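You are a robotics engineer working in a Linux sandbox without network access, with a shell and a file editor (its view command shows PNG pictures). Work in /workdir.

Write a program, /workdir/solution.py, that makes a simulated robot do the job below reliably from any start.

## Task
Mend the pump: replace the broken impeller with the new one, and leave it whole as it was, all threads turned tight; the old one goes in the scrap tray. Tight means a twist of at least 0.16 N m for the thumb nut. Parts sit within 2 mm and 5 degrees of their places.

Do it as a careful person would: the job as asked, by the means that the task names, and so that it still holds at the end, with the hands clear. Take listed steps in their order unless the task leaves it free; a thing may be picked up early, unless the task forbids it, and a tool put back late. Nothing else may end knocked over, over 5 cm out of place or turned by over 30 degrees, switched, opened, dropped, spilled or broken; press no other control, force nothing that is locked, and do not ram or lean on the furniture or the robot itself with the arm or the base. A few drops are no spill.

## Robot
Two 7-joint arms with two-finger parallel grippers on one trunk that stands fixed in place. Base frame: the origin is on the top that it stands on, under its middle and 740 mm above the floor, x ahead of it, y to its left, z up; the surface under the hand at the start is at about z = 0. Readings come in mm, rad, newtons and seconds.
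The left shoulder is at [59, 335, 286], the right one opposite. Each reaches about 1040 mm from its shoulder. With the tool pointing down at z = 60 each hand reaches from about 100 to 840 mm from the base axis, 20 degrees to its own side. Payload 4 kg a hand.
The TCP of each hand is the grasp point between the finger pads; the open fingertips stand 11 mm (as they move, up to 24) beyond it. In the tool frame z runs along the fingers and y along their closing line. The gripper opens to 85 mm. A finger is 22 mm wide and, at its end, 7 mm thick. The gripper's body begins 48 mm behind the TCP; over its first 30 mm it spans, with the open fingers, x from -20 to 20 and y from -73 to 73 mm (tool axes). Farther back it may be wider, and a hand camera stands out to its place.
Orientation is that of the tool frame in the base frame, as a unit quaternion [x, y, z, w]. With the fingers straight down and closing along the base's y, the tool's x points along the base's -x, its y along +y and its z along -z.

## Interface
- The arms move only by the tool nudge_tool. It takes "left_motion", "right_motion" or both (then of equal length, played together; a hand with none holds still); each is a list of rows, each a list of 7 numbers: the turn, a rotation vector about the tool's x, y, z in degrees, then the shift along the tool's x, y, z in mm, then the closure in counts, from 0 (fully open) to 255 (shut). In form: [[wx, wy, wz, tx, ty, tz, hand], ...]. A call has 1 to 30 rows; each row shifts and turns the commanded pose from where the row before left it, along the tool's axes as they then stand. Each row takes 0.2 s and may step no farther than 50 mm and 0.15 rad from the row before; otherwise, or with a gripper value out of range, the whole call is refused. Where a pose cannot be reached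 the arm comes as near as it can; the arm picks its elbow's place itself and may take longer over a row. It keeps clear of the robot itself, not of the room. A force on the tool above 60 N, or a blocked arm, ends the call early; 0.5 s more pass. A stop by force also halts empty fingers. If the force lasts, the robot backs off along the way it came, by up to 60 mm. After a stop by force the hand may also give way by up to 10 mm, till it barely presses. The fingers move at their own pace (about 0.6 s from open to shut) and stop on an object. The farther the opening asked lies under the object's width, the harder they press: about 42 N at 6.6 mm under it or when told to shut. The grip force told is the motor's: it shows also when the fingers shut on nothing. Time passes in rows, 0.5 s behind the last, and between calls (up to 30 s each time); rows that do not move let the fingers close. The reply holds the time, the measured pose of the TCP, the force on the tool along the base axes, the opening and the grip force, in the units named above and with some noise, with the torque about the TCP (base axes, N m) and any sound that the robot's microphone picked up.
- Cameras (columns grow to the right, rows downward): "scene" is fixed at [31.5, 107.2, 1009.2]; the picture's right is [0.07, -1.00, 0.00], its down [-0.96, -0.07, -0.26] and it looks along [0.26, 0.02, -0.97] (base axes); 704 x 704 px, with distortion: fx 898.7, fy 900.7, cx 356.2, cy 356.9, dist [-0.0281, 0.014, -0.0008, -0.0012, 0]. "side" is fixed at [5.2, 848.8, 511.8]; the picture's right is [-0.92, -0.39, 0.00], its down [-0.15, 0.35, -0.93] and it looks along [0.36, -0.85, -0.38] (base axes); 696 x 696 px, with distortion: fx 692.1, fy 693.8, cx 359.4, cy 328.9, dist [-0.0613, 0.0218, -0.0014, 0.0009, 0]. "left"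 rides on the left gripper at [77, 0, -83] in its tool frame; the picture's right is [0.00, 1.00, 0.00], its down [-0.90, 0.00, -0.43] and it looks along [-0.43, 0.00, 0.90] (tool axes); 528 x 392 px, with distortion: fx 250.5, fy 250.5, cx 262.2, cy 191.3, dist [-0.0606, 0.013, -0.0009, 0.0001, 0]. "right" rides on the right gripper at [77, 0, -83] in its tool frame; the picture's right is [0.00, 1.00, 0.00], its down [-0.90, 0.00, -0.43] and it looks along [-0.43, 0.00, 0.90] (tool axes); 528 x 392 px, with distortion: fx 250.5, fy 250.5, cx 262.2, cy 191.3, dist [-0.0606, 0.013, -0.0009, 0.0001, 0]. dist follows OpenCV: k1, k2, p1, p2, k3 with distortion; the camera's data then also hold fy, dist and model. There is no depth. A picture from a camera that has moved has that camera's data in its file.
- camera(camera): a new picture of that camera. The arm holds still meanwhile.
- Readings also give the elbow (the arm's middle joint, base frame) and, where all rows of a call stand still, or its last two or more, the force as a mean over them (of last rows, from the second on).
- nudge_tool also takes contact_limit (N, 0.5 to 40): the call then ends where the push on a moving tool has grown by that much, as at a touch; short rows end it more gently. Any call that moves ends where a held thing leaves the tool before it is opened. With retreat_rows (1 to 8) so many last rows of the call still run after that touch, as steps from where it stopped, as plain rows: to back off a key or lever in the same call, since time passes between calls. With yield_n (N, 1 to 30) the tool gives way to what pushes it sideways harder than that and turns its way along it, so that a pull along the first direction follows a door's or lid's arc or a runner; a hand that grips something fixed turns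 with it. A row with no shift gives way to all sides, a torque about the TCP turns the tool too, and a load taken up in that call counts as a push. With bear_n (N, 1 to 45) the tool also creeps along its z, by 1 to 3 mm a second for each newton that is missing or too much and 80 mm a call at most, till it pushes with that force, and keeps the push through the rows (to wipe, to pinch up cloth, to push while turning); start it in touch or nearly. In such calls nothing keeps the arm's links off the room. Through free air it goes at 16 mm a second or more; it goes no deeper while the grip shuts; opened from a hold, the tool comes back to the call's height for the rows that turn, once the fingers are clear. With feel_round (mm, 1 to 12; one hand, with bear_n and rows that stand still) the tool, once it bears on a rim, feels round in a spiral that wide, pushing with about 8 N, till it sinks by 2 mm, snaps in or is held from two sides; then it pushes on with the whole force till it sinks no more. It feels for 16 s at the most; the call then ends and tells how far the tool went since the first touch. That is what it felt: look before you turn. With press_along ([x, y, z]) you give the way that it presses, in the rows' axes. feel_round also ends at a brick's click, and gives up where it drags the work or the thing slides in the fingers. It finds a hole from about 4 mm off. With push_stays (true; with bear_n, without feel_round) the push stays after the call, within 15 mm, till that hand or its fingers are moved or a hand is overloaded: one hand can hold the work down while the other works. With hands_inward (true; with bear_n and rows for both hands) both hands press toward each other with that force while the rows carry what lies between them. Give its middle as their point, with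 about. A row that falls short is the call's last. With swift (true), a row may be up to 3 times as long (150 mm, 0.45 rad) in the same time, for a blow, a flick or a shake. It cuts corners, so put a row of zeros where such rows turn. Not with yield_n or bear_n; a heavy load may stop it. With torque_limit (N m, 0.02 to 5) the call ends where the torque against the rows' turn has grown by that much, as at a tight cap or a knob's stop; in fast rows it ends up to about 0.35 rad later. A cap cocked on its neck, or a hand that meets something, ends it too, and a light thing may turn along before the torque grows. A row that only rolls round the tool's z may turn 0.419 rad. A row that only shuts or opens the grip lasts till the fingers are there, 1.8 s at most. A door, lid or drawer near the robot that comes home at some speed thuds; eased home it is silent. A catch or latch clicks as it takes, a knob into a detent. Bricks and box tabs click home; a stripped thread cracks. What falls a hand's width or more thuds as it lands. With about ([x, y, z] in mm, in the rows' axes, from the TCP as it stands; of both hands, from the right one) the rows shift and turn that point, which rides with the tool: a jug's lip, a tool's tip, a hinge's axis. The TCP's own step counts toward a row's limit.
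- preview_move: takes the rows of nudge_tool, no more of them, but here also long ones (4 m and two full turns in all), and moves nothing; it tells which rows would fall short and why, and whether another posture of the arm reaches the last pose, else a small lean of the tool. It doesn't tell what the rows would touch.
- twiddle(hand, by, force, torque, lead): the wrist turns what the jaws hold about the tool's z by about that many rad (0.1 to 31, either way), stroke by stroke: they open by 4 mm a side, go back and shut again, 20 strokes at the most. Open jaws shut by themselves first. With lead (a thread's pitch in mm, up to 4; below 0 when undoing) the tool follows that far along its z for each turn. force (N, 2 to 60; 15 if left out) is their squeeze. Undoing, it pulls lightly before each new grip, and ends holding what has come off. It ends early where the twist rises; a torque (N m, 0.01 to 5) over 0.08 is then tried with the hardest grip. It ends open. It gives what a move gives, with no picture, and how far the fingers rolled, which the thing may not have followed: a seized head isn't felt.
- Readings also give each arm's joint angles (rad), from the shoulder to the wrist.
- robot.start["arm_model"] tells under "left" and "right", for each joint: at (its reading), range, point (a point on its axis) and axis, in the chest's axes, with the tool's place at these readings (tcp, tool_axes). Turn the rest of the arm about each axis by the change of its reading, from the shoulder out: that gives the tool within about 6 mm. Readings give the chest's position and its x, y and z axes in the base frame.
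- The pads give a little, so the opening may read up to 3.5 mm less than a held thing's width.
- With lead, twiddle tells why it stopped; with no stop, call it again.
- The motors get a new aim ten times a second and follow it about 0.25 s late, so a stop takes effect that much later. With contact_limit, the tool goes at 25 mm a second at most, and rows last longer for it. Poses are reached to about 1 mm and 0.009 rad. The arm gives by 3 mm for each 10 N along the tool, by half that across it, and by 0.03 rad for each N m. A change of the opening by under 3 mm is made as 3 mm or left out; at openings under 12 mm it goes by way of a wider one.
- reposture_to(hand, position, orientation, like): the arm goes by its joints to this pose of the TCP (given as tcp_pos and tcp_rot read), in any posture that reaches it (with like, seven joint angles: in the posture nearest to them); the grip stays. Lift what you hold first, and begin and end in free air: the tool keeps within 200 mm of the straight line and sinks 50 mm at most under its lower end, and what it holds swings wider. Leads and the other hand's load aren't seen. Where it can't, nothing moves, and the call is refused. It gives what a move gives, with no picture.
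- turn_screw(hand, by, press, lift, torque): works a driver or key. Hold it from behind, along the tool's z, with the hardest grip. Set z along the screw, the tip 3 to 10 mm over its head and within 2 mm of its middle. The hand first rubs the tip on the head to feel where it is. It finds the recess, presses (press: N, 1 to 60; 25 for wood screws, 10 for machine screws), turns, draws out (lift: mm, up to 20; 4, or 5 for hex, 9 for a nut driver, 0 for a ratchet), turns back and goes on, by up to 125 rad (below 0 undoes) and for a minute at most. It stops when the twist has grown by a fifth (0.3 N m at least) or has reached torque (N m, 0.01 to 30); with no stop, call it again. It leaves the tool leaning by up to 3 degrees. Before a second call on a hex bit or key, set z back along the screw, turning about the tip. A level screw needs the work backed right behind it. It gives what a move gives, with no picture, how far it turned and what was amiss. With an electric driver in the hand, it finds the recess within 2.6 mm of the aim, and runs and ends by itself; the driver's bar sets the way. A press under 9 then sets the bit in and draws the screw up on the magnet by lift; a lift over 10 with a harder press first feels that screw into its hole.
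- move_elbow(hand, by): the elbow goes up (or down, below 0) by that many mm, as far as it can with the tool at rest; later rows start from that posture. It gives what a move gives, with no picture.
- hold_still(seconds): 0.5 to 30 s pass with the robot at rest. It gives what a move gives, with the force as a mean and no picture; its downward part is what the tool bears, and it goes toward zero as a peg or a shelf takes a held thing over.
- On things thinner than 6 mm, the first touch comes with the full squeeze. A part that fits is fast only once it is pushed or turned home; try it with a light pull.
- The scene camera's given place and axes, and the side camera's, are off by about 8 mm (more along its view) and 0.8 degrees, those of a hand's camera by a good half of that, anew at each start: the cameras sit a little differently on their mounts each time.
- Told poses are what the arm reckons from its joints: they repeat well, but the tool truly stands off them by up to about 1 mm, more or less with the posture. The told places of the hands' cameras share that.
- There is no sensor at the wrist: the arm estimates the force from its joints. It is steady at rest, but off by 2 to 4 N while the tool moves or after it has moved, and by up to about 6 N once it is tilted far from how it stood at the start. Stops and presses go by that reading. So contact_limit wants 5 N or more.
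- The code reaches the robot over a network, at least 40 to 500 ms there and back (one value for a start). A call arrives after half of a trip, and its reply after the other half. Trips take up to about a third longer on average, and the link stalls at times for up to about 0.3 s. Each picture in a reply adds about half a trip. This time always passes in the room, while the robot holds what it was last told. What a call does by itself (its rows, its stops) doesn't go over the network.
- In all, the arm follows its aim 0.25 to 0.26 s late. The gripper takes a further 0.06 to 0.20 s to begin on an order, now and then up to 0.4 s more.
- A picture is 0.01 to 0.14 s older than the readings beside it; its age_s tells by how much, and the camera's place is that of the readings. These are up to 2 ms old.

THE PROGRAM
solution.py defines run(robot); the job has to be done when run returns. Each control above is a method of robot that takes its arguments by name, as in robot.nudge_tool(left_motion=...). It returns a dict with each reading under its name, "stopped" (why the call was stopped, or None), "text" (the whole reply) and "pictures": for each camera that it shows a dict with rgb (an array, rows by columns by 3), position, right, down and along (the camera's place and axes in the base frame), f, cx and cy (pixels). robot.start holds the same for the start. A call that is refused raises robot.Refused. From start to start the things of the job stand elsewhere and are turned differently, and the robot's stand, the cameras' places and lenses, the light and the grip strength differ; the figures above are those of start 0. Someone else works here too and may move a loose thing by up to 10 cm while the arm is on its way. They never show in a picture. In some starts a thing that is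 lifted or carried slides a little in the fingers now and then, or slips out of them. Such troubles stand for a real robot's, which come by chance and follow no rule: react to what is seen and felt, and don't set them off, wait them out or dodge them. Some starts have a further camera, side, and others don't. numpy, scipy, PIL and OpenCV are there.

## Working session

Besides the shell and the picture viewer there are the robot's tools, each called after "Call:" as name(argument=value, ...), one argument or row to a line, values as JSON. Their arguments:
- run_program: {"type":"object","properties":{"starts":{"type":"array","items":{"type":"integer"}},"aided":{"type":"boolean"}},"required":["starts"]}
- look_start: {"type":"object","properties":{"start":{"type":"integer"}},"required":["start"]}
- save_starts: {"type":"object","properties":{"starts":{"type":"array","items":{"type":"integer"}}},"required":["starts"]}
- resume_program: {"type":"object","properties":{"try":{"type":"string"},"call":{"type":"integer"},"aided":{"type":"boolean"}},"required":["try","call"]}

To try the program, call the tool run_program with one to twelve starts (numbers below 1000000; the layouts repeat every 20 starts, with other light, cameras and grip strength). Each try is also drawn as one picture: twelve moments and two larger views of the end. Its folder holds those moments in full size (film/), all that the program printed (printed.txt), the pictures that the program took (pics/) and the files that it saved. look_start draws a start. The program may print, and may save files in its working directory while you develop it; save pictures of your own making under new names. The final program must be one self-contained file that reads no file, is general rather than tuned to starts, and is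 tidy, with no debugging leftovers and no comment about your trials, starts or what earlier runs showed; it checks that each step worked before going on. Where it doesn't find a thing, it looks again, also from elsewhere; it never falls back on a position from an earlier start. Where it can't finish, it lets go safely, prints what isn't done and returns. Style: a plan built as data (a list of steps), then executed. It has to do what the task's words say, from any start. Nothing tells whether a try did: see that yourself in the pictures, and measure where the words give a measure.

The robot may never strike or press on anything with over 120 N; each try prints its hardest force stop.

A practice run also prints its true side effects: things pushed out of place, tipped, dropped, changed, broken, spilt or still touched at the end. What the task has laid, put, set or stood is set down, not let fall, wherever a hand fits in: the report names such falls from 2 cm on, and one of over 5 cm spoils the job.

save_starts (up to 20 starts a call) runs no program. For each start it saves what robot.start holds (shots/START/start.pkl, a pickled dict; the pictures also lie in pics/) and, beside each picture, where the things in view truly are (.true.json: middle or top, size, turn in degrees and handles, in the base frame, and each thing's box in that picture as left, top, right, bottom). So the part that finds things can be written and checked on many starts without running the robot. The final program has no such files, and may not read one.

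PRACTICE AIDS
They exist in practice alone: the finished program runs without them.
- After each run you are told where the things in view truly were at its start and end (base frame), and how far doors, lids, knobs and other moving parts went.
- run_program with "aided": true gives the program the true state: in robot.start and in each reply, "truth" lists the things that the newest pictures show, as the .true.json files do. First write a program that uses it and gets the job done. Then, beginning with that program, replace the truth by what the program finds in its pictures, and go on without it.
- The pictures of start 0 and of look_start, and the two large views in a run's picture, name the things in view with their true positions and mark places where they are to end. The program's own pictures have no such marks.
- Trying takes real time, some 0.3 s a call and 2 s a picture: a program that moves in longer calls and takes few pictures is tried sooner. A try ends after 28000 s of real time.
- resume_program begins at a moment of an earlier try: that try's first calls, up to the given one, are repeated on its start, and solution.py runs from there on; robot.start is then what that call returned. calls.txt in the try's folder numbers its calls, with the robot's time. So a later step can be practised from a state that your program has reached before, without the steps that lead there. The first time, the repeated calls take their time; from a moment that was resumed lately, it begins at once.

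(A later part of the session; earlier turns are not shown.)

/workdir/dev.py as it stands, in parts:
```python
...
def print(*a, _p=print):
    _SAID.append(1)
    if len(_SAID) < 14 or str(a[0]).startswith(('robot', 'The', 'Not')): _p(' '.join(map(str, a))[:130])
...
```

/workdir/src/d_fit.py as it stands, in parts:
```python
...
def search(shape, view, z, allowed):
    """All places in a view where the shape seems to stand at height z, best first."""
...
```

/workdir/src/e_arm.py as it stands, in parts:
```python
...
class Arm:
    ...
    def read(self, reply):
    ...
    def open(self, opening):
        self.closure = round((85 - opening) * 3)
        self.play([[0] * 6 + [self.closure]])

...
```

Call:
run_program(
  starts=[232,233,234,235,236,237,238,239,240,241,242,243],
  aided=true,
)

```text
start 232: the program ran to its end; ended at 1900 s after 910 calls; force stops 0; side effects: dp old was dropped, not set down; picture: runs/058_start232/film.png
truly, at the start (base frame, mm): pump motor middle [364.0, -69.0, 61.0], turned -90.0 degrees; new impeller middle [182.0, -3.0, 8.0], turned 7.0 degrees; coin trap middle [364.0, -69.0, 86.0], turned -90.0 degrees; pump housing middle [364.0, -85.0, 97.0], turned -90.0 degrees; clamp ring middle [364.0, -57.0, 116.0], turned -90.0 degrees; lock cap middle [364.0, -69.0, 94.0], turned -90.0 degrees; thumb nut middle [408.0, -95.0, 123.0], turned -90.0 degrees; thumb nut middle [364.0, -18.0, 123.0], turned -90.0 degrees; thumb nut middle [319.0, -94.0, 123.0], turned -90.0 degrees; broken impeller middle [364.0, -69.0, 79.0], turned -90.0 degrees; scrap tray top [193.0, 115.0, 4.0], turned -107.0 degrees; pump leaflet middle [589.0, 140.0, 133.0], turned -90.0 degrees; prize wheel leaflet middle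 [675.0, -186.0, 133.0], turned 0.0 degrees; crown middle [415.0, 190.0, 9.0], turned -90.0 degrees; small tier middle [310.0, 195.0, 12.0], turned -90.0 degrees; switch knob middle [220.0, 215.0, 9.0], turned -20.0 degrees
truly, at the end (base frame, mm): pump motor middle [366.0, -69.0, 61.0], turned -91.0 degrees; new impeller middle [366.0, -70.0, 79.0], turned -29.0 degrees; coin trap middle [366.0, -69.0, 86.0], turned -91.0 degrees; pump housing middle [366.0, -86.0, 97.0], turned -91.0 degrees; clamp ring middle [367.0, -58.0, 117.0], turned -91.0 degrees; lock cap middle [366.0, -69.0, 94.0], turned -62.0 degrees; thumb nut middle [410.0, -95.0, 124.0], turned 166.0 degrees; thumb nut middle [367.0, -18.0, 124.0], turned 173.0 degrees; thumb nut middle [322.0, -94.0, 124.0], turned 163.0 degrees; broken impeller middle [211.0, 100.0, 12.0], turned -103.0 degrees; scrap tray top [193.0, 115.0, 4.0], turned -107.0 degrees; scrap tray middle [193.0, 115.0, 11.0], turned -107.0 degrees; small tier middle [310.0, 195.0, 12.0], turned -90.0 degrees; fountain base middle [337.0, 490.0, 40.0], turned -90.0 degrees; switch knob middle [220.0, 215.0, 9.0], turned -20.0 degrees; crown middle [415.0, 190.0, 9.0], turned -90.0 degrees
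DROP thumb nut 2
510 Could not unscrew thumb nut 2: the fingers are empty
DROP broken impeller
968 Could not put the broken impeller in the scrap tray: the fingers are empty
The pump is mended.
robot 1900 s, real 1354 s, cpu 39, calls 908, pictures 151

start 233: the program ran to its end; ended at 2175 s after 993 calls; force stops 0; side effects: none; picture: runs/058_start233/film.png
truly, at the start (base frame, mm): pump motor middle [355.0, 46.0, 61.0], turned -94.0 degrees; new impeller middle [389.0, -127.0, 8.0], turned 38.0 degrees; coin trap middle [355.0, 46.0, 86.0], turned -94.0 degrees; pump housing middle [354.0, 30.0, 97.0], turned -94.0 degrees; clamp ring middle [356.0, 58.0, 116.0], turned -94.0 degrees; lock cap middle [355.0, 46.0, 94.0], turned -94.0 degrees; thumb nut middle [397.0, 18.0, 123.0], turned -94.0 degrees; thumb nut middle [359.0, 97.0, 123.0], turned -94.0 degrees; thumb nut middle [309.0, 24.0, 123.0], turned -94.0 degrees; broken impeller middle [355.0, 46.0, 79.0], turned -94.0 degrees; scrap tray top [145.0, 36.0, 4.0], turned -109.0 degrees; prize wheel leaflet middle [675.0, -186.0, 133.0], turned 0.0 degrees; large tier middle [400.0, 310.0, 13.0], turned -90.0 degrees; pump leaflet middle [589.0, 140.0, 133.0], turned -90.0 degrees; crown middle [415.0, 190.0, 9.0], turned -90.0 degrees; small tier middle [310.0, 195.0, 12.0], turned -90.0 degrees
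truly, at the end (base frame, mm): pump motor middle [355.0, 47.0, 61.0], turned -94.0 degrees; new impeller middle [355.0, 46.0, 79.0], turned -34.0 degrees; coin trap middle [356.0, 46.0, 86.0], turned -94.0 degrees; pump housing middle [354.0, 31.0, 97.0], turned -94.0 degrees; clamp ring middle [357.0, 58.0, 117.0], turned -94.0 degrees; lock cap middle [355.0, 47.0, 94.0], turned 177.0 degrees; thumb nut middle [398.0, 18.0, 124.0], turned 145.0 degrees; thumb nut middle [359.0, 97.0, 124.0], turned 156.0 degrees; thumb nut middle [309.0, 24.0, 124.0], turned 98.0 degrees; broken impeller middle [148.0, 36.0, 12.0], turned -150.0 degrees; scrap tray top [145.0, 36.0, 4.0], turned -109.0 degrees; scrap tray middle [145.0, 36.0, 11.0], turned -109.0 degrees; small tier middle [310.0, 195.0, 12.0], turned -90.0 degrees; fountain base middle [337.0, 490.0, 40.0], turned -90.0 degrees; switch knob middle [220.0, 215.0, 9.0], turned -20.0 degrees; auger middle [230.0, 640.0, 79.0], turned -70.0 degrees
DROP thumb nut 3
631 Could not unscrew thumb nut 3: the fingers are empty
DROP lock cap
1030 Could not put on the lock cap: the fingers are empty
DROP lock cap
1105 Could not put on the lock cap: the fingers are empty
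DROP clamp ring
1516 Could not put on the clamp ring: the fingers are empty
The pump is mended.
robot 2175 s, real 1524 s, cpu 62, calls 987, pictures 189

start 234: the program ran to its end; ended at 2292 s after 1071 calls; force stops 0; side effects: none; picture: runs/058_start234/film.png
truly, at the start (base frame, mm): pump motor middle [187.0, -25.0, 61.0], turned -89.0 degrees; new impeller middle [388.0, -111.0, 8.0], turned 61.0 degrees; pump housing middle [187.0, -42.0, 97.0], turned -89.0 degrees; clamp ring middle [187.0, -14.0, 116.0], turned -89.0 degrees; lock cap middle [187.0, -25.0, 94.0], turned -89.0 degrees; thumb nut middle [232.0, -50.0, 123.0], turned -89.0 degrees; thumb nut middle [186.0, 25.0, 123.0], turned -89.0 degrees; thumb nut middle [143.0, -52.0, 123.0], turned -89.0 degrees; broken impeller middle [187.0, -25.0, 79.0], turned -89.0 degrees; scrap tray top [352.0, 125.0, 4.0], turned -61.0 degrees; pump leaflet middle [589.0, 190.0, 133.0], turned -90.0 degrees; crown middle [415.0, 240.0, 9.0], turned -90.0 degrees; scrap tray middle [352.0, 125.0, 11.0], turned -61.0 degrees; small tier middle [310.0, 245.0, 12.0], turned -90.0 degrees; large tier middle [400.0, 360.0, 13.0], turned -90.0 degrees; prize wheel leaflet middle [675.0, -137.0, 133.0], turned 0.0 degrees
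truly, at the end (base frame, mm): pump motor middle [187.0, -24.0, 61.0], turned -88.0 degrees; new impeller middle [187.0, -23.0, 79.0], turned 31.0 degrees; pump housing middle [188.0, -39.0, 97.0], turned -88.0 degrees; clamp ring middle [187.0, -11.0, 117.0], turned -88.0 degrees; lock cap middle [187.0, -24.0, 94.0], turned -103.0 degrees; thumb nut middle [232.0, -48.0, 124.0], turned 158.0 degrees; thumb nut middle [186.0, 27.0, 124.0], turned -105.0 degrees; thumb nut middle [144.0, -51.0, 124.0], turned -81.0 degrees; broken impeller middle [352.0, 128.0, 12.0], turned -59.0 degrees; scrap tray top [352.0, 127.0, 4.0], turned -61.0 degrees; scrap tray middle [352.0, 127.0, 11.0], turned -61.0 degrees; fountain base middle [338.0, 540.0, 40.0], turned -90.0 degrees; medium tier middle [253.0, 370.0, 13.0], turned -90.0 degrees; small tier middle [310.0, 245.0, 12.0], turned -90.0 degrees; auger middle [230.0, 690.0, 79.0], turned -70.0 degrees; large tier middle [400.0, 360.0, 13.0], turned -90.0 degrees
DROP broken impeller
776 Could not put the broken impeller in the scrap tray: the fingers are empty
860 Could not put the broken impeller in the scrap tray: the fingers are empty
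1182 Could not screw on thumb nut 3: the fingers are empty
DROP thumb nut 3
1319 Could not put things right: the fingers are empty
DROP thumb nut 2
1668 Could not screw on thumb nut 2: the fingers are empty
DROP thumb nut 2
1854 Could not screw on thumb nut 2: the fingers are empty
DROP thumb nut 2
1900 Could not screw on thumb nut 2: the fingers are empty
The pump is mended.
robot 2292 s, real 1586 s, cpu 77, calls 1066, pictures 215

start 235: the program ran to its end; ended at 1549 s after 595 calls; force stops 0; side effects: none; picture: runs/058_start235/film.png
truly, at the start (base frame, mm): pump motor middle [324.0, -104.0, 61.0], turned -94.0 degrees; new impeller middle [159.0, 8.0, 8.0], turned -111.0 degrees; coin trap middle [324.0, -104.0, 86.0], turned -94.0 degrees; pump housing middle [323.0, -120.0, 97.0], turned -94.0 degrees; clamp ring middle [325.0, -92.0, 116.0], turned -94.0 degrees; lock cap middle [324.0, -104.0, 94.0], turned -94.0 degrees; thumb nut middle [366.0, -132.0, 123.0], turned -94.0 degrees; thumb nut middle [327.0, -53.0, 123.0], turned -94.0 degrees; thumb nut middle [278.0, -126.0, 123.0], turned -94.0 degrees; broken impeller middle [324.0, -104.0, 79.0], turned -94.0 degrees; scrap tray top [189.0, 121.0, 4.0], turned -111.0 degrees; pump leaflet middle [589.0, 140.0, 133.0], turned -90.0 degrees; wheel disc middle [290.0, -395.0, 16.0], turned 14.0 degrees; wheel stand middle [531.0, -410.0, 50.0], turned 0.0 degrees; crown middle [415.0, 190.0, 9.0], turned -90.0 degrees; pointer post middle [450.0, -530.0, 30.0], turned 0.0 degrees
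truly, at the end (base frame, mm): pump motor middle [323.0, -103.0, 61.0], turned -94.0 degrees; new impeller middle [159.0, 8.0, 8.0], turned -111.0 degrees; coin trap middle [323.0, -104.0, 86.0], turned -94.0 degrees; pump housing middle [245.0, -310.0, 28.0], turned -66.0 degrees; clamp ring middle [398.0, 89.0, 8.0], turned -123.0 degrees; lock cap middle [323.0, -103.0, 94.0], turned -94.0 degrees; thumb nut middle [352.0, 20.0, 11.0], turned -47.0 degrees; thumb nut middle [211.0, -80.0, 11.0], turned 74.0 degrees; thumb nut middle [282.0, 30.0, 11.0], turned 43.0 degrees; broken impeller middle [323.0, -104.0, 79.0], turned -94.0 degrees; scrap tray top [189.0, 121.0, 4.0], turned -111.0 degrees; fountain base middle [337.0, 490.0, 40.0], turned -90.0 degrees; auger middle [230.0, 640.0, 79.0], turned -70.0 degrees; medium tier middle [253.0, 320.0, 13.0], turned -90.0 degrees; auger nut middle [215.0, 570.0, 12.0], turned -90.0 degrees; prize wheel leaflet middle [675.0, -186.0, 133.0], turned 0.0 degrees
DROP thumb nut 1
243 Could not unscrew thumb nut 1: the fingers are empty
384 Could not put things right: the fingers are empty
DROP clamp ring
1042 Could not take off the clamp ring: the fingers are empty
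DROP housing
1134 Could not take off the housing: the fingers are empty
1209 Could not put things right: the hand cannot get at the housing
1238 Could not put things right: the hand cannot get at the housing
1268 Could not put things right: the hand cannot get at the housing
1268 Could not take off the housing: the hand cannot get at the housing
1297 Could not put things right: the hand cannot get at the housing
1326 Could not put things right: the hand cannot get at the housing
Not done: take off the housing; take off the coin trap; take off the lock cap; put the broken impeller in the scrap tray; put on t
robot 1549 s, real 1040 s, cpu 143, calls 592, pictures 132

start 236: the program ran to its end; ended at 1592 s after 720 calls; force stops 0; side effects: none; picture: runs/058_start236/film.png
truly, at the start (base frame, mm): pump motor middle [309.0, -59.0, 61.0], turned -84.0 degrees; new impeller middle [316.0, -232.0, 8.0], turned -31.0 degrees; coin trap middle [309.0, -59.0, 86.0], turned -84.0 degrees; pump housing middle [311.0, -75.0, 97.0], turned -84.0 degrees; clamp ring middle [308.0, -47.0, 116.0], turned -84.0 degrees; lock cap middle [309.0, -59.0, 94.0], turned -84.0 degrees; thumb nut middle [356.0, -80.0, 123.0], turned -84.0 degrees; thumb nut middle [304.0, -8.0, 123.0], turned -84.0 degrees; thumb nut middle [268.0, -88.0, 123.0], turned -84.0 degrees; broken impeller middle [309.0, -59.0, 79.0], turned -84.0 degrees; scrap tray top [147.0, 62.0, 4.0], turned -75.0 degrees; prize wheel leaflet middle [675.0, -187.0, 133.0], turned 0.0 degrees; wheel stand middle [531.0, -410.0, 50.0], turned 0.0 degrees; pump leaflet middle [589.0, 140.0, 133.0], turned -90.0 degrees; wheel disc middle [290.0, -395.0, 16.0], turned 14.0 degrees; pointer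 post middle [450.0, -530.0, 30.0], turned 0.0 degrees
truly, at the end (base frame, mm): pump motor middle [309.0, -59.0, 61.0], turned -83.0 degrees; new impeller middle [316.0, -232.0, 8.0], turned -31.0 degrees; coin trap middle [240.0, 120.0, 20.0], turned -114.0 degrees; pump housing middle [129.0, -73.0, 31.0], turned -54.0 degrees; clamp ring middle [399.0, 105.0, 8.0], turned -24.0 degrees; lock cap middle [335.0, -41.0, 75.0], turned -49.0 degrees; thumb nut middle [270.0, 61.0, 11.0], turned -4.0 degrees; thumb nut middle [180.0, -30.0, 11.0], turned 56.0 degrees; thumb nut middle [339.0, 70.0, 11.0], turned 121.0 degrees; broken impeller middle [309.0, -59.0, 79.0], turned -76.0 degrees; scrap tray top [147.0, 62.0, 4.0], turned -75.0 degrees; fountain base middle [338.0, 490.0, 40.0], turned -90.0 degrees; auger middle [230.0, 640.0, 79.0], turned -70.0 degrees; medium tier middle [253.0, 320.0, 13.0], turned -90.0 degrees; auger nut middle [215.0, 570.0, 12.0], turned -90.0 degrees; prize wheel leaflet middle [675.0, -187.0, 133.0], turned 0.0 degrees
DROP thumb nut 3
583 Could not unscrew thumb nut 3: the fingers are empty
DROP housing
782 Could not take off the housing: the fingers are empty
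DROP lock cap
902 Could not take off the lock cap: the fingers are empty
950 Could not put things right: the fingers are empty
1008 Could not put things right: the fingers are empty
1064 Could not put things right: the fingers are empty
1064 Could not take off the lock cap: the hand cannot get at the lock cap
1121 Could not put things right: the fingers are empty
1177 Could not put things right: the fingers are empty
1232 Could not put things right: the fingers are empty
Not done: take off the lock cap; put the broken impeller in the scrap tray; put on the new impeller; put on the lock cap; put on t
robot 1592 s, real 1013 s, cpu 94, calls 717, pictures 160

start 237: the program ran to its end; ended at 2257 s after 1067 calls; force stops 0; side effects: none; picture: runs/058_start237/film.png
truly, at the start (base frame, mm): pump motor middle [241.0, 4.0, 61.0], turned -72.0 degrees; new impeller middle [396.0, 156.0, 8.0], turned -25.0 degrees; coin trap middle [241.0, 4.0, 86.0], turned -72.0 degrees; pump housing middle [246.0, -12.0, 97.0], turned -72.0 degrees; clamp ring middle [237.0, 15.0, 116.0], turned -72.0 degrees; lock cap middle [241.0, 4.0, 94.0], turned -72.0 degrees; thumb nut middle [291.0, -6.0, 123.0], turned -72.0 degrees; thumb nut middle [225.0, 53.0, 123.0], turned -72.0 degrees; thumb nut middle [207.0, -34.0, 123.0], turned -72.0 degrees; broken impeller middle [241.0, 4.0, 79.0], turned -72.0 degrees; scrap tray top [182.0, 184.0, 4.0], turned -57.0 degrees; prize wheel leaflet middle [675.0, -87.0, 133.0], turned 0.0 degrees; wheel stand middle [531.0, -310.0, 50.0], turned 0.0 degrees; wheel disc middle [290.0, -295.0, 16.0], turned 14.0 degrees; pointer post middle [450.0, -430.0, 30.0], turned 0.0 degrees; pump leaflet middle [589.0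, 240.0, 133.0], turned -90.0 degrees
truly, at the end (base frame, mm): pump motor middle [240.0, 4.0, 61.0], turned -71.0 degrees; new impeller middle [240.0, 4.0, 79.0], turned -13.0 degrees; coin trap middle [240.0, 4.0, 86.0], turned -147.0 degrees; pump housing middle [245.0, -12.0, 97.0], turned -72.0 degrees; clamp ring middle [236.0, 15.0, 117.0], turned -72.0 degrees; lock cap middle [240.0, 4.0, 94.0], turned 126.0 degrees; thumb nut middle [290.0, -6.0, 124.0], turned 178.0 degrees; thumb nut middle [223.0, 52.0, 124.0], turned -100.0 degrees; thumb nut middle [206.0, -34.0, 124.0], turned -164.0 degrees; broken impeller middle [182.0, 184.0, 12.0], turned -90.0 degrees; scrap tray top [182.0, 184.0, 4.0], turned -57.0 degrees; scrap tray middle [182.0, 184.0, 11.0], turned -57.0 degrees; medium tier middle [253.0, 420.0, 13.0], turned -90.0 degrees; wheel disc middle [290.0, -295.0, 16.0], turned 14.0 degrees; large tier middle [400.0, 410.0, 13.0], turned -90.0 degrees; fountain base middle [338.0, 590.0, 40.0], turned -90.0 degrees
DROP lock cap
814 Could not put on the lock cap: the fingers are empty
DROP lock cap
987 Could not put on the lock cap: the fingers are empty
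DROP lock cap
1159 Could not put on the lock cap: the fingers are empty
1206 Could not put things right: the fingers are empty
DROP coin trap
1433 Could not put on the coin trap: the fingers are empty
The pump is mended.
robot 2257 s, real 1524 s, cpu 71, calls 1063, pictures 206

start 238: the program ran to its end; ended at 2009 s after 989 calls; force stops 0; side effects: none; picture: runs/058_start238/film.png
truly, at the start (base frame, mm): pump motor middle [227.0, -100.0, 61.0], turned -63.0 degrees; new impeller middle [391.0, 120.0, 8.0], turned -86.0 degrees; pump housing middle [235.0, -115.0, 97.0], turned -63.0 degrees; clamp ring middle [222.0, -90.0, 116.0], turned -63.0 degrees; lock cap middle [227.0, -100.0, 94.0], turned -63.0 degrees; thumb nut middle [278.0, -103.0, 123.0], turned -63.0 degrees; thumb nut middle [204.0, -55.0, 123.0], turned -63.0 degrees; thumb nut middle [199.0, -143.0, 123.0], turned -63.0 degrees; broken impeller middle [227.0, -100.0, 79.0], turned -63.0 degrees; scrap tray top [262.0, 91.0, 4.0], turned -86.0 degrees; pointer post middle [450.0, -530.0, 30.0], turned 0.0 degrees; wheel stand middle [531.0, -410.0, 50.0], turned 0.0 degrees; pump leaflet middle [589.0, 140.0, 133.0], turned -90.0 degrees; pointer nut middle [580.0, -530.0, 10.0], turned 0.0 degrees; pointer middle [325.0, -530.0, 5.0], turned 6.0 degrees; wheel disc middle [290.0, -395.0, 16.0], turned 14.0 degrees
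truly, at the end (base frame, mm): pump motor middle [226.0, -100.0, 61.0], turned -62.0 degrees; new impeller middle [226.0, -99.0, 79.0], turned -63.0 degrees; pump housing middle [234.0, -113.0, 97.0], turned -62.0 degrees; clamp ring middle [221.0, -89.0, 117.0], turned -63.0 degrees; lock cap middle [226.0, -100.0, 94.0], turned -63.0 degrees; thumb nut middle [277.0, -102.0, 124.0], turned -179.0 degrees; thumb nut middle [203.0, -55.0, 124.0], turned 177.0 degrees; thumb nut middle [199.0, -143.0, 124.0], turned 7.0 degrees; broken impeller middle [261.0, 93.0, 12.0], turned 144.0 degrees; scrap tray top [262.0, 91.0, 4.0], turned -86.0 degrees; scrap tray middle [262.0, 91.0, 11.0], turned -86.0 degrees; small tier middle [310.0, 195.0, 12.0], turned -90.0 degrees; fountain base middle [338.0, 490.0, 40.0], turned -90.0 degrees; switch knob middle [220.0, 215.0, 9.0], turned -20.0 degrees; crown middle [415.0, 190.0, 9.0], turned -90.0 degrees; medium tier middle [253.0, 320.0, 13.0], turned -90.0 degrees
DROP thumb nut 3
579 Could not unscrew thumb nut 3: the fingers are empty
617 Could not put things right: the fingers are empty
676 Could not put things right: the fingers are empty
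DROP housing
960 Could not take off the housing: the fingers are empty
DROP broken impeller
1116 Could not put the broken impeller in the scrap tray: the fingers are empty
DROP thumb nut 3
1466 Could not screw on thumb nut 3: the fingers are empty
The pump is mended.
robot 2009 s, real 1418 s, cpu 70, calls 985, pictures 191

start 239: the program ran to its end; ended at 2163 s after 942 calls; force stops 0; side effects: none; picture: runs/058_start239/film.png
truly, at the start (base frame, mm): pump motor middle [238.0, -91.0, 61.0], turned -87.0 degrees; new impeller middle [388.0, -56.0, 8.0], turned 111.0 degrees; coin trap middle [238.0, -91.0, 86.0], turned -87.0 degrees; pump housing middle [239.0, -107.0, 97.0], turned -87.0 degrees; clamp ring middle [237.0, -79.0, 116.0], turned -87.0 degrees; lock cap middle [238.0, -91.0, 94.0], turned -87.0 degrees; thumb nut middle [283.0, -114.0, 123.0], turned -87.0 degrees; thumb nut middle [235.0, -40.0, 123.0], turned -87.0 degrees; thumb nut middle [195.0, -119.0, 123.0], turned -87.0 degrees; broken impeller middle [238.0, -91.0, 79.0], turned -87.0 degrees; scrap tray top [257.0, 62.0, 4.0], turned -96.0 degrees; pump leaflet middle [589.0, 140.0, 133.0], turned -90.0 degrees; wheel disc middle [290.0, -395.0, 16.0], turned 14.0 degrees; crown middle [415.0, 190.0, 9.0], turned -90.0 degrees; wheel stand middle [531.0, -410.0, 50.0], turned 0.0 degrees; prize wheel leaflet middle [675.0, -186.0, 133.0], turned 0.0 degrees
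truly, at the end (base frame, mm): pump motor middle [237.0, -91.0, 61.0], turned -87.0 degrees; new impeller middle [237.0, -92.0, 79.0], turned 92.0 degrees; pump housing middle [238.0, -108.0, 97.0], turned -87.0 degrees; clamp ring middle [236.0, -80.0, 117.0], turned -87.0 degrees; lock cap middle [237.0, -91.0, 94.0], turned -87.0 degrees; thumb nut middle [282.0, -114.0, 124.0], turned 172.0 degrees; thumb nut middle [234.0, -40.0, 124.0], turned -42.0 degrees; thumb nut middle [194.0, -119.0, 124.0], turned 156.0 degrees; broken impeller middle [257.0, 63.0, 12.0], turned -105.0 degrees; scrap tray top [257.0, 62.0, 4.0], turned -96.0 degrees; scrap tray middle [257.0, 62.0, 11.0], turned -96.0 degrees; small tier middle [310.0, 195.0, 12.0], turned -90.0 degrees; fountain base middle [337.0, 490.0, 40.0], turned -90.0 degrees; switch knob middle [220.0, 215.0, 9.0], turned -20.0 degrees; crown middle [415.0, 190.0, 9.0], turned -90.0 degrees; medium tier middle [253.0, 320.0, 13.0], turned -90.0 degrees
DROP clamp ring
674 Could not take off the clamp ring: the fingers are empty
DROP housing
804 Could not take off the housing: the fingers are empty
DROP coin trap
1109 Could not put on the coin trap: the fingers are empty
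DROP housing
1210 Could not put on the housing: the fingers are empty
1597 Could not screw on thumb nut 2: the thumb nut 2 is not to be seen
The pump is mended.
robot 2163 s, real 1512 s, cpu 79, calls 938, pictures 191

start 240: the program ran to its end; ended at 2380 s after 1180 calls; force stops 0; side effects: none; picture: runs/058_start240/film.png
truly, at the start (base frame, mm): pump motor middle [275.0, 33.0, 61.0], turned -75.0 degrees; new impeller middle [408.0, -134.0, 8.0], turned -175.0 degrees; pump housing middle [279.0, 17.0, 97.0], turned -75.0 degrees; clamp ring middle [272.0, 44.0, 116.0], turned -75.0 degrees; lock cap middle [275.0, 33.0, 94.0], turned -75.0 degrees; thumb nut middle [324.0, 20.0, 123.0], turned -75.0 degrees; thumb nut middle [262.0, 83.0, 123.0], turned -75.0 degrees; thumb nut middle [239.0, -3.0, 123.0], turned -75.0 degrees; broken impeller middle [275.0, 33.0, 79.0], turned -75.0 degrees; scrap tray top [285.0, 196.0, 4.0], turned -89.0 degrees; pump leaflet middle [589.0, 240.0, 133.0], turned -90.0 degrees; crown middle [415.0, 290.0, 9.0], turned -90.0 degrees; large tier middle [400.0, 410.0, 13.0], turned -90.0 degrees; prize wheel leaflet middle [675.0, -87.0, 133.0], turned 0.0 degrees; small tier middle [310.0, 295.0, 12.0], turned -90.0 degrees; wheel stand middle [531.0, -310.0, 50.0], turned 0.0 degrees
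truly, at the end (base frame, mm): pump motor middle [274.0, 33.0, 61.0], turned -75.0 degrees; new impeller middle [408.0, -134.0, 8.0], turned -175.0 degrees; coin trap middle [461.0, 288.0, 29.0], turned 48.0 degrees; pump housing middle [266.0, -135.0, 31.0], turned -105.0 degrees; clamp ring middle [139.0, -73.0, 8.0], turned 15.0 degrees; lock cap middle [274.0, 33.0, 94.0], turned -75.0 degrees; thumb nut middle [390.0, 90.0, 11.0], turned 38.0 degrees; thumb nut middle [171.0, 131.0, 11.0], turned 67.0 degrees; thumb nut middle [149.0, 51.0, 11.0], turned 97.0 degrees; broken impeller middle [274.0, 33.0, 79.0], turned -75.0 degrees; scrap tray top [285.0, 196.0, 4.0], turned -89.0 degrees; medium tier middle [253.0, 420.0, 13.0], turned -90.0 degrees; switch knob middle [220.0, 315.0, 9.0], turned -20.0 degrees; large tier middle [400.0, 410.0, 13.0], turned -90.0 degrees; fountain base middle [338.0, 590.0, 40.0], turned -90.0 degrees; small tier middle [310.0, 295.0, 12.0], turned -90.0 degrees
DROP coin trap
691 Could not take off the coin trap: the fingers are empty
DROP coin trap
780 Could not put things right: the fingers are empty
914 Could not put things right: the coin trap is not to be seen
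1038 Could not put things right: the coin trap is not to be seen
1076 Could not take off the coin trap: the coin trap is not to be seen
1214 Could not put things right: the coin trap is not to be seen
1345 Could not put things right: the coin trap is not to be seen
1477 Could not put things right: the coin trap is not to be seen
1513 Could not take off the coin trap: the coin trap is not to be seen
1650 Could not put things right: the coin trap is not to be seen
1795 Could not put things right: the coin trap is not to be seen
Not done: take off the coin trap; take off the lock cap; put the broken impeller in the scrap tray; put on the new impeller; put o
robot 2380 s, real 1554 s, cpu 220, calls 1178, pictures 458

start 241: the program ran to its end; ended at 2297 s after 1007 calls; force stops 0; side effects: none; picture: runs/058_start241/film.png
truly, at the start (base frame, mm): pump motor middle [321.0, -49.0, 61.0], turned -98.0 degrees; new impeller middle [123.0, -39.0, 8.0], turned 101.0 degrees; coin trap middle [320.0, -49.0, 86.0], turned -98.0 degrees; pump housing middle [318.0, -65.0, 97.0], turned -98.0 degrees; clamp ring middle [322.0, -38.0, 116.0], turned -98.0 degrees; lock cap middle [321.0, -49.0, 94.0], turned -98.0 degrees; thumb nut middle [361.0, -81.0, 123.0], turned -98.0 degrees; thumb nut middle [328.0, 1.0, 123.0], turned -98.0 degrees; thumb nut middle [273.0, -68.0, 123.0], turned -98.0 degrees; broken impeller middle [320.0, -49.0, 79.0], turned -98.0 degrees; scrap tray top [112.0, 148.0, 4.0], turned -101.0 degrees; wheel stand middle [531.0, -310.0, 50.0], turned 0.0 degrees; pointer post middle [450.0, -430.0, 30.0], turned 0.0 degrees; wheel disc middle [290.0, -295.0, 16.0], turned 14.0 degrees; pointer nut middle [580.0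, -430.0, 10.0], turned 0.0 degrees; pointer middle [325.0, -430.0, 5.0], turned 6.0 degrees
truly, at the end (base frame, mm): pump motor middle [320.0, -47.0, 61.0], turned -98.0 degrees; new impeller middle [320.0, -47.0, 79.0], turned 142.0 degrees; coin trap middle [319.0, -47.0, 86.0], turned -98.0 degrees; pump housing middle [317.0, -63.0, 97.0], turned -98.0 degrees; clamp ring middle [321.0, -35.0, 117.0], turned -97.0 degrees; lock cap middle [320.0, -47.0, 94.0], turned -77.0 degrees; thumb nut middle [360.0, -78.0, 124.0], turned 144.0 degrees; thumb nut middle [327.0, 3.0, 124.0], turned 171.0 degrees; thumb nut middle [273.0, -66.0, 124.0], turned 0.0 degrees; broken impeller middle [111.0, 148.0, 12.0], turned -105.0 degrees; scrap tray top [112.0, 148.0, 4.0], turned -101.0 degrees; scrap tray middle [112.0, 148.0, 11.0], turned -101.0 degrees; medium tier middle [253.0, 420.0, 13.0], turned -90.0 degrees; wheel disc middle [290.0, -295.0, 16.0], turned 14.0 degrees; large tier middle [400.0, 410.0, 13.0], turned -90.0 degrees; fountain base middle [338.0, 590.0, 40.0], turned -90.0 degrees
DROP thumb nut 3
647 Could not unscrew thumb nut 3: the fingers are empty
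699 Could not unscrew thumb nut 3: the fingers are empty
796 Could not take off the clamp ring: the fingers are empty
DROP clamp ring
859 Could not take off the clamp ring: the fingers are empty
DROP coin trap
1222 Could not put on the coin trap: the fingers are empty
1378 Could not put on the clamp ring: the fingers are empty
DROP clamp ring
1440 Could not put on the clamp ring: the fingers are empty
DROP thumb nut 3
1544 Could not screw on thumb nut 3: the fingers are empty
The pump is mended.
robot 2296 s, real 1541 s, cpu 73, calls 1002, pictures 190

start 242: the program ran to its end; ended at 1299 s after 580 calls; force stops 0; side effects: dp nut1 on the floor; picture: runs/058_start242/film.png
truly, at the start (base frame, mm): pump motor middle [330.0, 22.0, 61.0], turned -101.0 degrees; new impeller middle [136.0, -58.0, 8.0], turned 5.0 degrees; coin trap middle [330.0, 22.0, 86.0], turned -101.0 degrees; pump housing middle [327.0, 6.0, 97.0], turned -101.0 degrees; clamp ring middle [332.0, 34.0, 116.0], turned -101.0 degrees; lock cap middle [330.0, 22.0, 94.0], turned -101.0 degrees; thumb nut middle [369.0, -11.0, 123.0], turned -101.0 degrees; thumb nut middle [340.0, 73.0, 123.0], turned -101.0 degrees; thumb nut middle [282.0, 6.0, 123.0], turned -101.0 degrees; broken impeller middle [330.0, 22.0, 79.0], turned -101.0 degrees; scrap tray top [155.0, 62.0, 4.0], turned 11.0 degrees; pump leaflet middle [589.0, 240.0, 133.0], turned -90.0 degrees; crown middle [415.0, 290.0, 9.0], turned -90.0 degrees; prize wheel leaflet middle [675.0, -87.0, 133.0], turned 0.0 degrees; wheel stand middle [531.0, -310.0, 50.0], turned 0.0 degrees; small tier middle [310.0, 295.0, 12.0], turned -90.0 degrees
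truly, at the end (base frame, mm): pump motor middle [331.0, 23.0, 61.0], turned -101.0 degrees; new impeller middle [136.0, -58.0, 8.0], turned 5.0 degrees; coin trap middle [331.0, 23.0, 86.0], turned -101.0 degrees; pump housing middle [328.0, 6.0, 97.0], turned -101.0 degrees; clamp ring middle [333.0, 34.0, 117.0], turned -101.0 degrees; lock cap middle [331.0, 23.0, 94.0], turned -101.0 degrees; thumb nut middle [360.0, 150.0, 11.0], turned 1.0 degrees; thumb nut middle [-561.0, 348.0, -728.0], turned -20.0 degrees; thumb nut middle [283.0, 6.0, 123.0], turned -101.0 degrees; broken impeller middle [331.0, 23.0, 79.0], turned -101.0 degrees; scrap tray top [155.0, 62.0, 4.0], turned 11.0 degrees; medium tier middle [253.0, 420.0, 13.0], turned -90.0 degrees; fountain base middle [338.0, 590.0, 40.0], turned -90.0 degrees; large tier middle [400.0, 410.0, 13.0], turned -90.0 degrees; switch knob middle [220.0, 315.0, 9.0], turned -20.0 degrees; small tier middle [310.0, 295.0, 12.0], turned -90.0 degrees
420 Could not unscrew thumb nut 2: the fingers are empty
474 Could not put things right: the thumb nut 2 is not to be seen
544 Could not put things right: the thumb nut 2 is not to be seen
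620 Could not put things right: the thumb nut 2 is not to be seen
653 Could not unscrew thumb nut 2: the thumb nut 2 is not to be seen
723 Could not put things right: the thumb nut 2 is not to be seen
793 Could not put things right: the thumb nut 2 is not to be seen
863 Could not put things right: the thumb nut 2 is not to be seen
896 Could not unscrew thumb nut 2: the thumb nut 2 is not to be seen
967 Could not put things right: the thumb nut 2 is not to be seen
1019 Could not put things right: the thumb nut 2 is not to be seen
1071 Could not put things right: the thumb nut 2 is not to be seen
1104 Could not unscrew thumb nut 2: the thumb nut 2 is not to be seen
Not done: unscrew thumb nut 2; unscrew thumb nut 3; take off the clamp ring; take off the housing; take off the coin trap; take of
robot 1299 s, real 816 s, cpu 88, calls 580, pictures 203

start 243: the program ran to its end; ended at 3570 s after 1314 calls; force stops 0; side effects: dp housing on the floor; picture: runs/058_start243/film.png
truly, at the start (base frame, mm): pump motor middle [274.0, -107.0, 61.0], turned -84.0 degrees; new impeller middle [424.0, -211.0, 8.0], turned 3.0 degrees; coin trap middle [274.0, -107.0, 86.0], turned -84.0 degrees; pump housing middle [276.0, -123.0, 97.0], turned -84.0 degrees; clamp ring middle [273.0, -95.0, 116.0], turned -84.0 degrees; lock cap middle [274.0, -107.0, 94.0], turned -84.0 degrees; thumb nut middle [321.0, -128.0, 123.0], turned -84.0 degrees; thumb nut middle [269.0, -56.0, 123.0], turned -84.0 degrees; thumb nut middle [233.0, -136.0, 123.0], turned -84.0 degrees; broken impeller middle [274.0, -107.0, 79.0], turned -84.0 degrees; scrap tray top [227.0, 66.0, 4.0], turned -83.0 degrees; pump leaflet middle [589.0, 140.0, 133.0], turned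 -90.0 degrees; prize wheel leaflet middle [675.0, -187.0, 133.0], turned 0.0 degrees; wheel disc middle [290.0, -395.0, 16.0], turned 14.0 degrees; crown middle [415.0, 190.0, 9.0], turned -90.0 degrees; pointer post middle [450.0, -530.0, 30.0], turned 0.0 degrees
truly, at the end (base frame, mm): pump motor middle [273.0, -105.0, 61.0], turned -83.0 degrees; new impeller middle [273.0, -105.0, 79.0], turned -84.0 degrees; coin trap middle [273.0, -106.0, 86.0], turned -80.0 degrees; pump housing middle [137.0, 852.0, -709.0], turned 96.0 degrees; clamp ring middle [380.0, 86.0, 8.0], turned -24.0 degrees; lock cap middle [273.0, -105.0, 94.0], turned -84.0 degrees; thumb nut middle [330.0, 22.0, 11.0], turned 86.0 degrees; thumb nut middle [391.0, -30.0, 11.0], turned 23.0 degrees; thumb nut middle [150.0, -59.0, 11.0], turned 149.0 degrees; broken impeller middle [229.0, 66.0, 12.0], turned -106.0 degrees; scrap tray top [233.0, 66.0, 4.0], turned -86.0 degrees; fountain base middle [338.0, 490.0, 40.0], turned -90.0 degrees; medium tier middle [253.0, 320.0, 13.0], turned -90.0 degrees; prize wheel leaflet middle [676.0, -177.0, 133.0], turned -2.0 degrees; large tier middle [400.0, 310.0, 13.0], turned -90.0 degrees
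DROP thumb nut 1
241 Could not unscrew thumb nut 1: the fingers are empty
DROP housing
1262 Could not put on the housing: the fingers are empty
DROP housing
1325 Could not put on the housing: the fingers are empty
1560 Could not put things right: the housing is not to be seen
1786 Could not put things right: the housing is not to be seen
2011 Could not put things right: the housing is not to be seen
2066 Could not put on the housing: the housing is not to be seen
2270 Could not put things right: the housing is not to be seen
2503 Could not put things right: the housing is not to be seen
2750 Could not put things right: the housing is not to be seen
Not done: put on the housing; put on the clamp ring; screw on thumb nut 3; screw on thumb nut 2; screw on thumb nut 1; see that th
robot 3570 s, real 2243 s, cpu 606, calls 1311, pictures 456
```

```bash
cd /workdir; cat > nat.py <<'E'
import glob,re,sys
for f in sorted(glob.glob('runs/*/trace.txt')):
    if int(f[5:8])<int(sys.argv[1]): continue
    L=open(f).read().split('\n'); hold=None; step=''
    for i,l in enumerate(L):
        if '== ' in l: step=l.split('== ')[1]
        if 'HOLD' in l and 'stance' in l: hold=(float(l.split()[0]), re.search(r'stance=\[(.*?)\]',l)[1].split()[:3])
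        if 'left the tool' in l and not any('DROP' in x for x in L[max(0,i-2):i+2]):
            p=re.search(r'p=\[(.*?)\]',l)[1].split()
            nxt=next((x for x in L[i:i+400] if 'ANYWAY' in x),''); t=re.search(r'TRUE (.*)',nxt)
            tr=next((x for x in L[i:i+4] if 'TROUBLE' in x),''); w=re.search(r'\[(.*)\]',tr)
            print(f[5:17],step[:24],f'dt={float(l.split()[0])-hold[0]:.0f}',[round(float(v)) for v in hold[1]],'->',[round(float(v)) for v in p],w and ' '.join(w[1].split(' < ')[2:5]))
E
python nat.py 38
```

```text
038_start142 put on the lock cap dt=4 [349, 200, 25] -> [348, 191, 176] travel line_up guide_in
038_start145 put on the clamp ring dt=3 [353, 51, 26] -> [354, 52, 94] travel line_up guide_in
039_start116 lock cap dt=9 [308, -58, 125] -> [399, -150, 410] hand_over _flip
048_start206 take off the lock cap dt=8 [170, -6, 120] -> [390, 129, 74] lower new set_down
048_start210 unscrew thumb nut 1 dt=4 [332, -75, 148] -> [357, -53, 180] travel set_down unscrew
048_start212 take off the clamp ring dt=5 [364, -69, 136] -> [353, -205, 178] travel set_down take_off
048_start214 take off the housing dt=3 [188, -25, 134] -> [187, -25, 175] lift pick take_off
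048_start215 take off the housing dt=4 [323, -105, 134] -> [322, -104, 185] lift pick take_off
048_start217 put on the clamp ring dt=3 [311, -162, 27] -> [311, -162, 91] travel line_up guide_in
049_start210 recover dt=7 [401, -6, 27] -> [400, -8, 80] travel free_hands stand_up
049_start210 put things right dt=4 [400, -18, 27] -> [400, -18, 86] travel free_hands stand_up
051_start224 take off the clamp ring dt=5 [200, -81, 136] -> [318, 47, 178] travel set_down take_off
051_start224 take off the housing dt=4 [200, -81, 133] -> [200, -81, 185] lift pick take_off
058_start234 put the broken impeller  dt=14 [286, 28, 28] -> [352, 126, 74] lower new set_down
058_start234 screw on thumb nut 3 dt=3 [298, -51, 28] -> [298, -50, 111] travel line_up guide_in
058_start236 put things right dt=1 [321, -50, 100] -> [321, -51, 104] lift gather stand_up
058_start238 put things right dt=2 [326, -94, 40] -> [328, -94, 48] lift free_hands stand_up
058_start241 unscrew thumb nut 3 dt=4 [260, 71, 29] -> [261, 71, 138] travel set_down take_off
058_start241 take off the clamp ring dt=7 [320, -48, 136] -> [330, 160, 152] travel set_down take_off
058_start241 put on the clamp ring dt=3 [320, 160, 27] -> [319, 160, 83] travel line_up guide_in
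058_start242 unscrew thumb nut 2 dt=5 [340, 72, 148] -> [240, 120, 179] travel set_down unscrew
```

```bash
cd /workdir; for r in 235 236 237 238; do echo == $r; grep -E "ANYWAY|TROUBLE|DROP|HOLD|lower short|left the" runs/058_start$r/trace.txt | sed -E 's/ +/ /g; s/ place=\[[^]]*\]//; s/ q=\[.*//; s/ rolled=None//; s/stopped in row.*left the tool/LEFT/' | cut -d' ' -f3- | grep -B3 -E "gather < stand_up|lift < free_hands" | cut -c1-175 | head -10; done
```

```text
== 235
#136 HOLD thumb nut 1 hold=[ 5.2 -10.7 16.7] w=21.3 ff=41.0 stance=[444.2 -72.4 28.5 -45. 19.9]
#141 lower short=4.1 off=[0.1 0.3] F=[-1.1 1. 2.1]
#152 ANYWAY thumb nut s=0.78 n=143 at=[319.2 42.4 11.4] tilt=89 yaw=-30 low=-0.1 TRUE [([327.0, 49.0, 12.0], 90), ([328.0, -53.0, 123.0], 0), ([278.0, -126.0, 123.0], 0)]
#158 ** TROUBLE the fingers are empty [play < shut < gather < stand_up < recover]
--
#474 ANYWAY pump housing s=0.00 n=1 at=[ 344.8 -256.4 0. ] tilt=0 yaw=-135 low=0.0 TRUE [([245.0, -310.0, 28.0], 138)]
#484 ANYWAY pump housing s=0.80 n=372 at=[ 224.6 -309.9 55.5] tilt=138 yaw=-66 low=-0.6 TRUE [([245.0, -310.0, 28.0], 138)]
#490 ANYWAY pump housing s=0.79 n=354 at=[ 224.5 -309.8 55.1] tilt=138 yaw=-66 low=-0.8 TRUE [([245.0, -310.0, 28.0], 138)]
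#490 ** TROUBLE the hand cannot get at the housing [gather < stand_up < recover]
#499 ANYWAY pump housing s=0.81 n=363 at=[ 224.7 -309.6 55.5] tilt=138 yaw=-66 low=-0.5 TRUE [([245.0, -310.0, 28.0], 138)]
== 236
#417 ** TROUBLE the fingers are empty [play < move < travel < set_down < take_off]
#427 ANYWAY lock cap s=0.40 n=42 at=[331.2 -45.1 68.7] tilt=103 yaw=-145 low=58.4 TRUE [([335.0, -40.0, 75.0], 117)]
#433 ANYWAY lock cap s=0.79 n=117 at=[330.8 -43.5 78.3] tilt=120 yaw=178 low=65.9 TRUE [([335.0, -40.0, 75.0], 117)]
#440 ** TROUBLE the fingers are empty [play < shut < gather < stand_up < recover]
#450 ANYWAY lock cap s=0.21 n=37 at=[297.3 -62.3 109.7] tilt=132 yaw=179 low=96.1 TRUE [([335.0, -40.0, 75.0], 116)]
#456 ANYWAY lock cap s=0.83 n=119 at=[330.9 -43.9 77.8] tilt=112 yaw=-128 low=66.4 TRUE [([335.0, -40.0, 75.0], 116)]
#464 lower short=4.1 off=[0.5 0.2] F=[0.4 0.4 0.1]
#465 ** TROUBLE the fingers are empty [play < shut < gather < stand_up < recover]
#475 ANYWAY lock cap s=0.23 n=32 at=[315.4 -66.3 110.5] tilt=93 yaw=-17 low=101.9 TRUE [([335.0, -40.0, 76.0], 115)]
#481 ANYWAY lock cap s=0.81 n=117 at=[330.4 -43.5 78. ] tilt=111 yaw=-145 low=66.6 TRUE [([335.0, -40.0, 76.0], 115)]
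== 237
#556 DROP lock cap at [341. 98.5 74.9]
#557 ** TROUBLE the fingers are empty [play < move < travel < line_up < guide_in < put_on]
#567 ANYWAY lock cap s=0.98 n=126 at=[345.2 96.5 8.8] tilt=89 yaw=-82 low=0.9 TRUE [([351.0, 94.0, 8.0], 90)]
#576 ** TROUBLE the fingers are empty [play < shut < gather < stand_up < recover]
== 238
#246 lower short=11.5 off=[0.2 0.3] F=[-1.1 -1.1 2.2]
#248 HOLD thumb nut 3 hold=[-15.3 -1.8 27.6] w=21.2 ff=40.3 stance=[ 326.3 -93.8 39.9 -149.9 -0.1]
#250 !nudge_tool LEFT; the commanded pose is now the measured one p=[327.8 -93.8 48.2] w=0.0
#250 ** TROUBLE the fingers are empty [play < move < lift < free_hands < stand_up < recover]
#260 ANYWAY thumb nut s=0.79 n=96 at=[314.7 -98.7 12.7] tilt=86 yaw=44 low=1.7 TRUE [([329.0, -30.0, 11.0], 0), ([170.0, 20.0, 11.0], 0), ([324.0, -97.0, 12.0], 90)]
#267 ANYWAY thumb nut s=0.79 n=174 at=[ 315.2 -100.7 11.8] tilt=90 yaw=144 low=0.0 TRUE [([329.0, -30.0, 11.0], 0), ([170.0, 20.0, 11.0], 0), ([324.0, -97.0, 12.0], 90)]
#272 lower short=12.3 off=[-1.2 0.1] F=[-2.2 -1.2 1.4]
#273 ** TROUBLE the fingers are empty [play < shut < gather < stand_up < recover]
```

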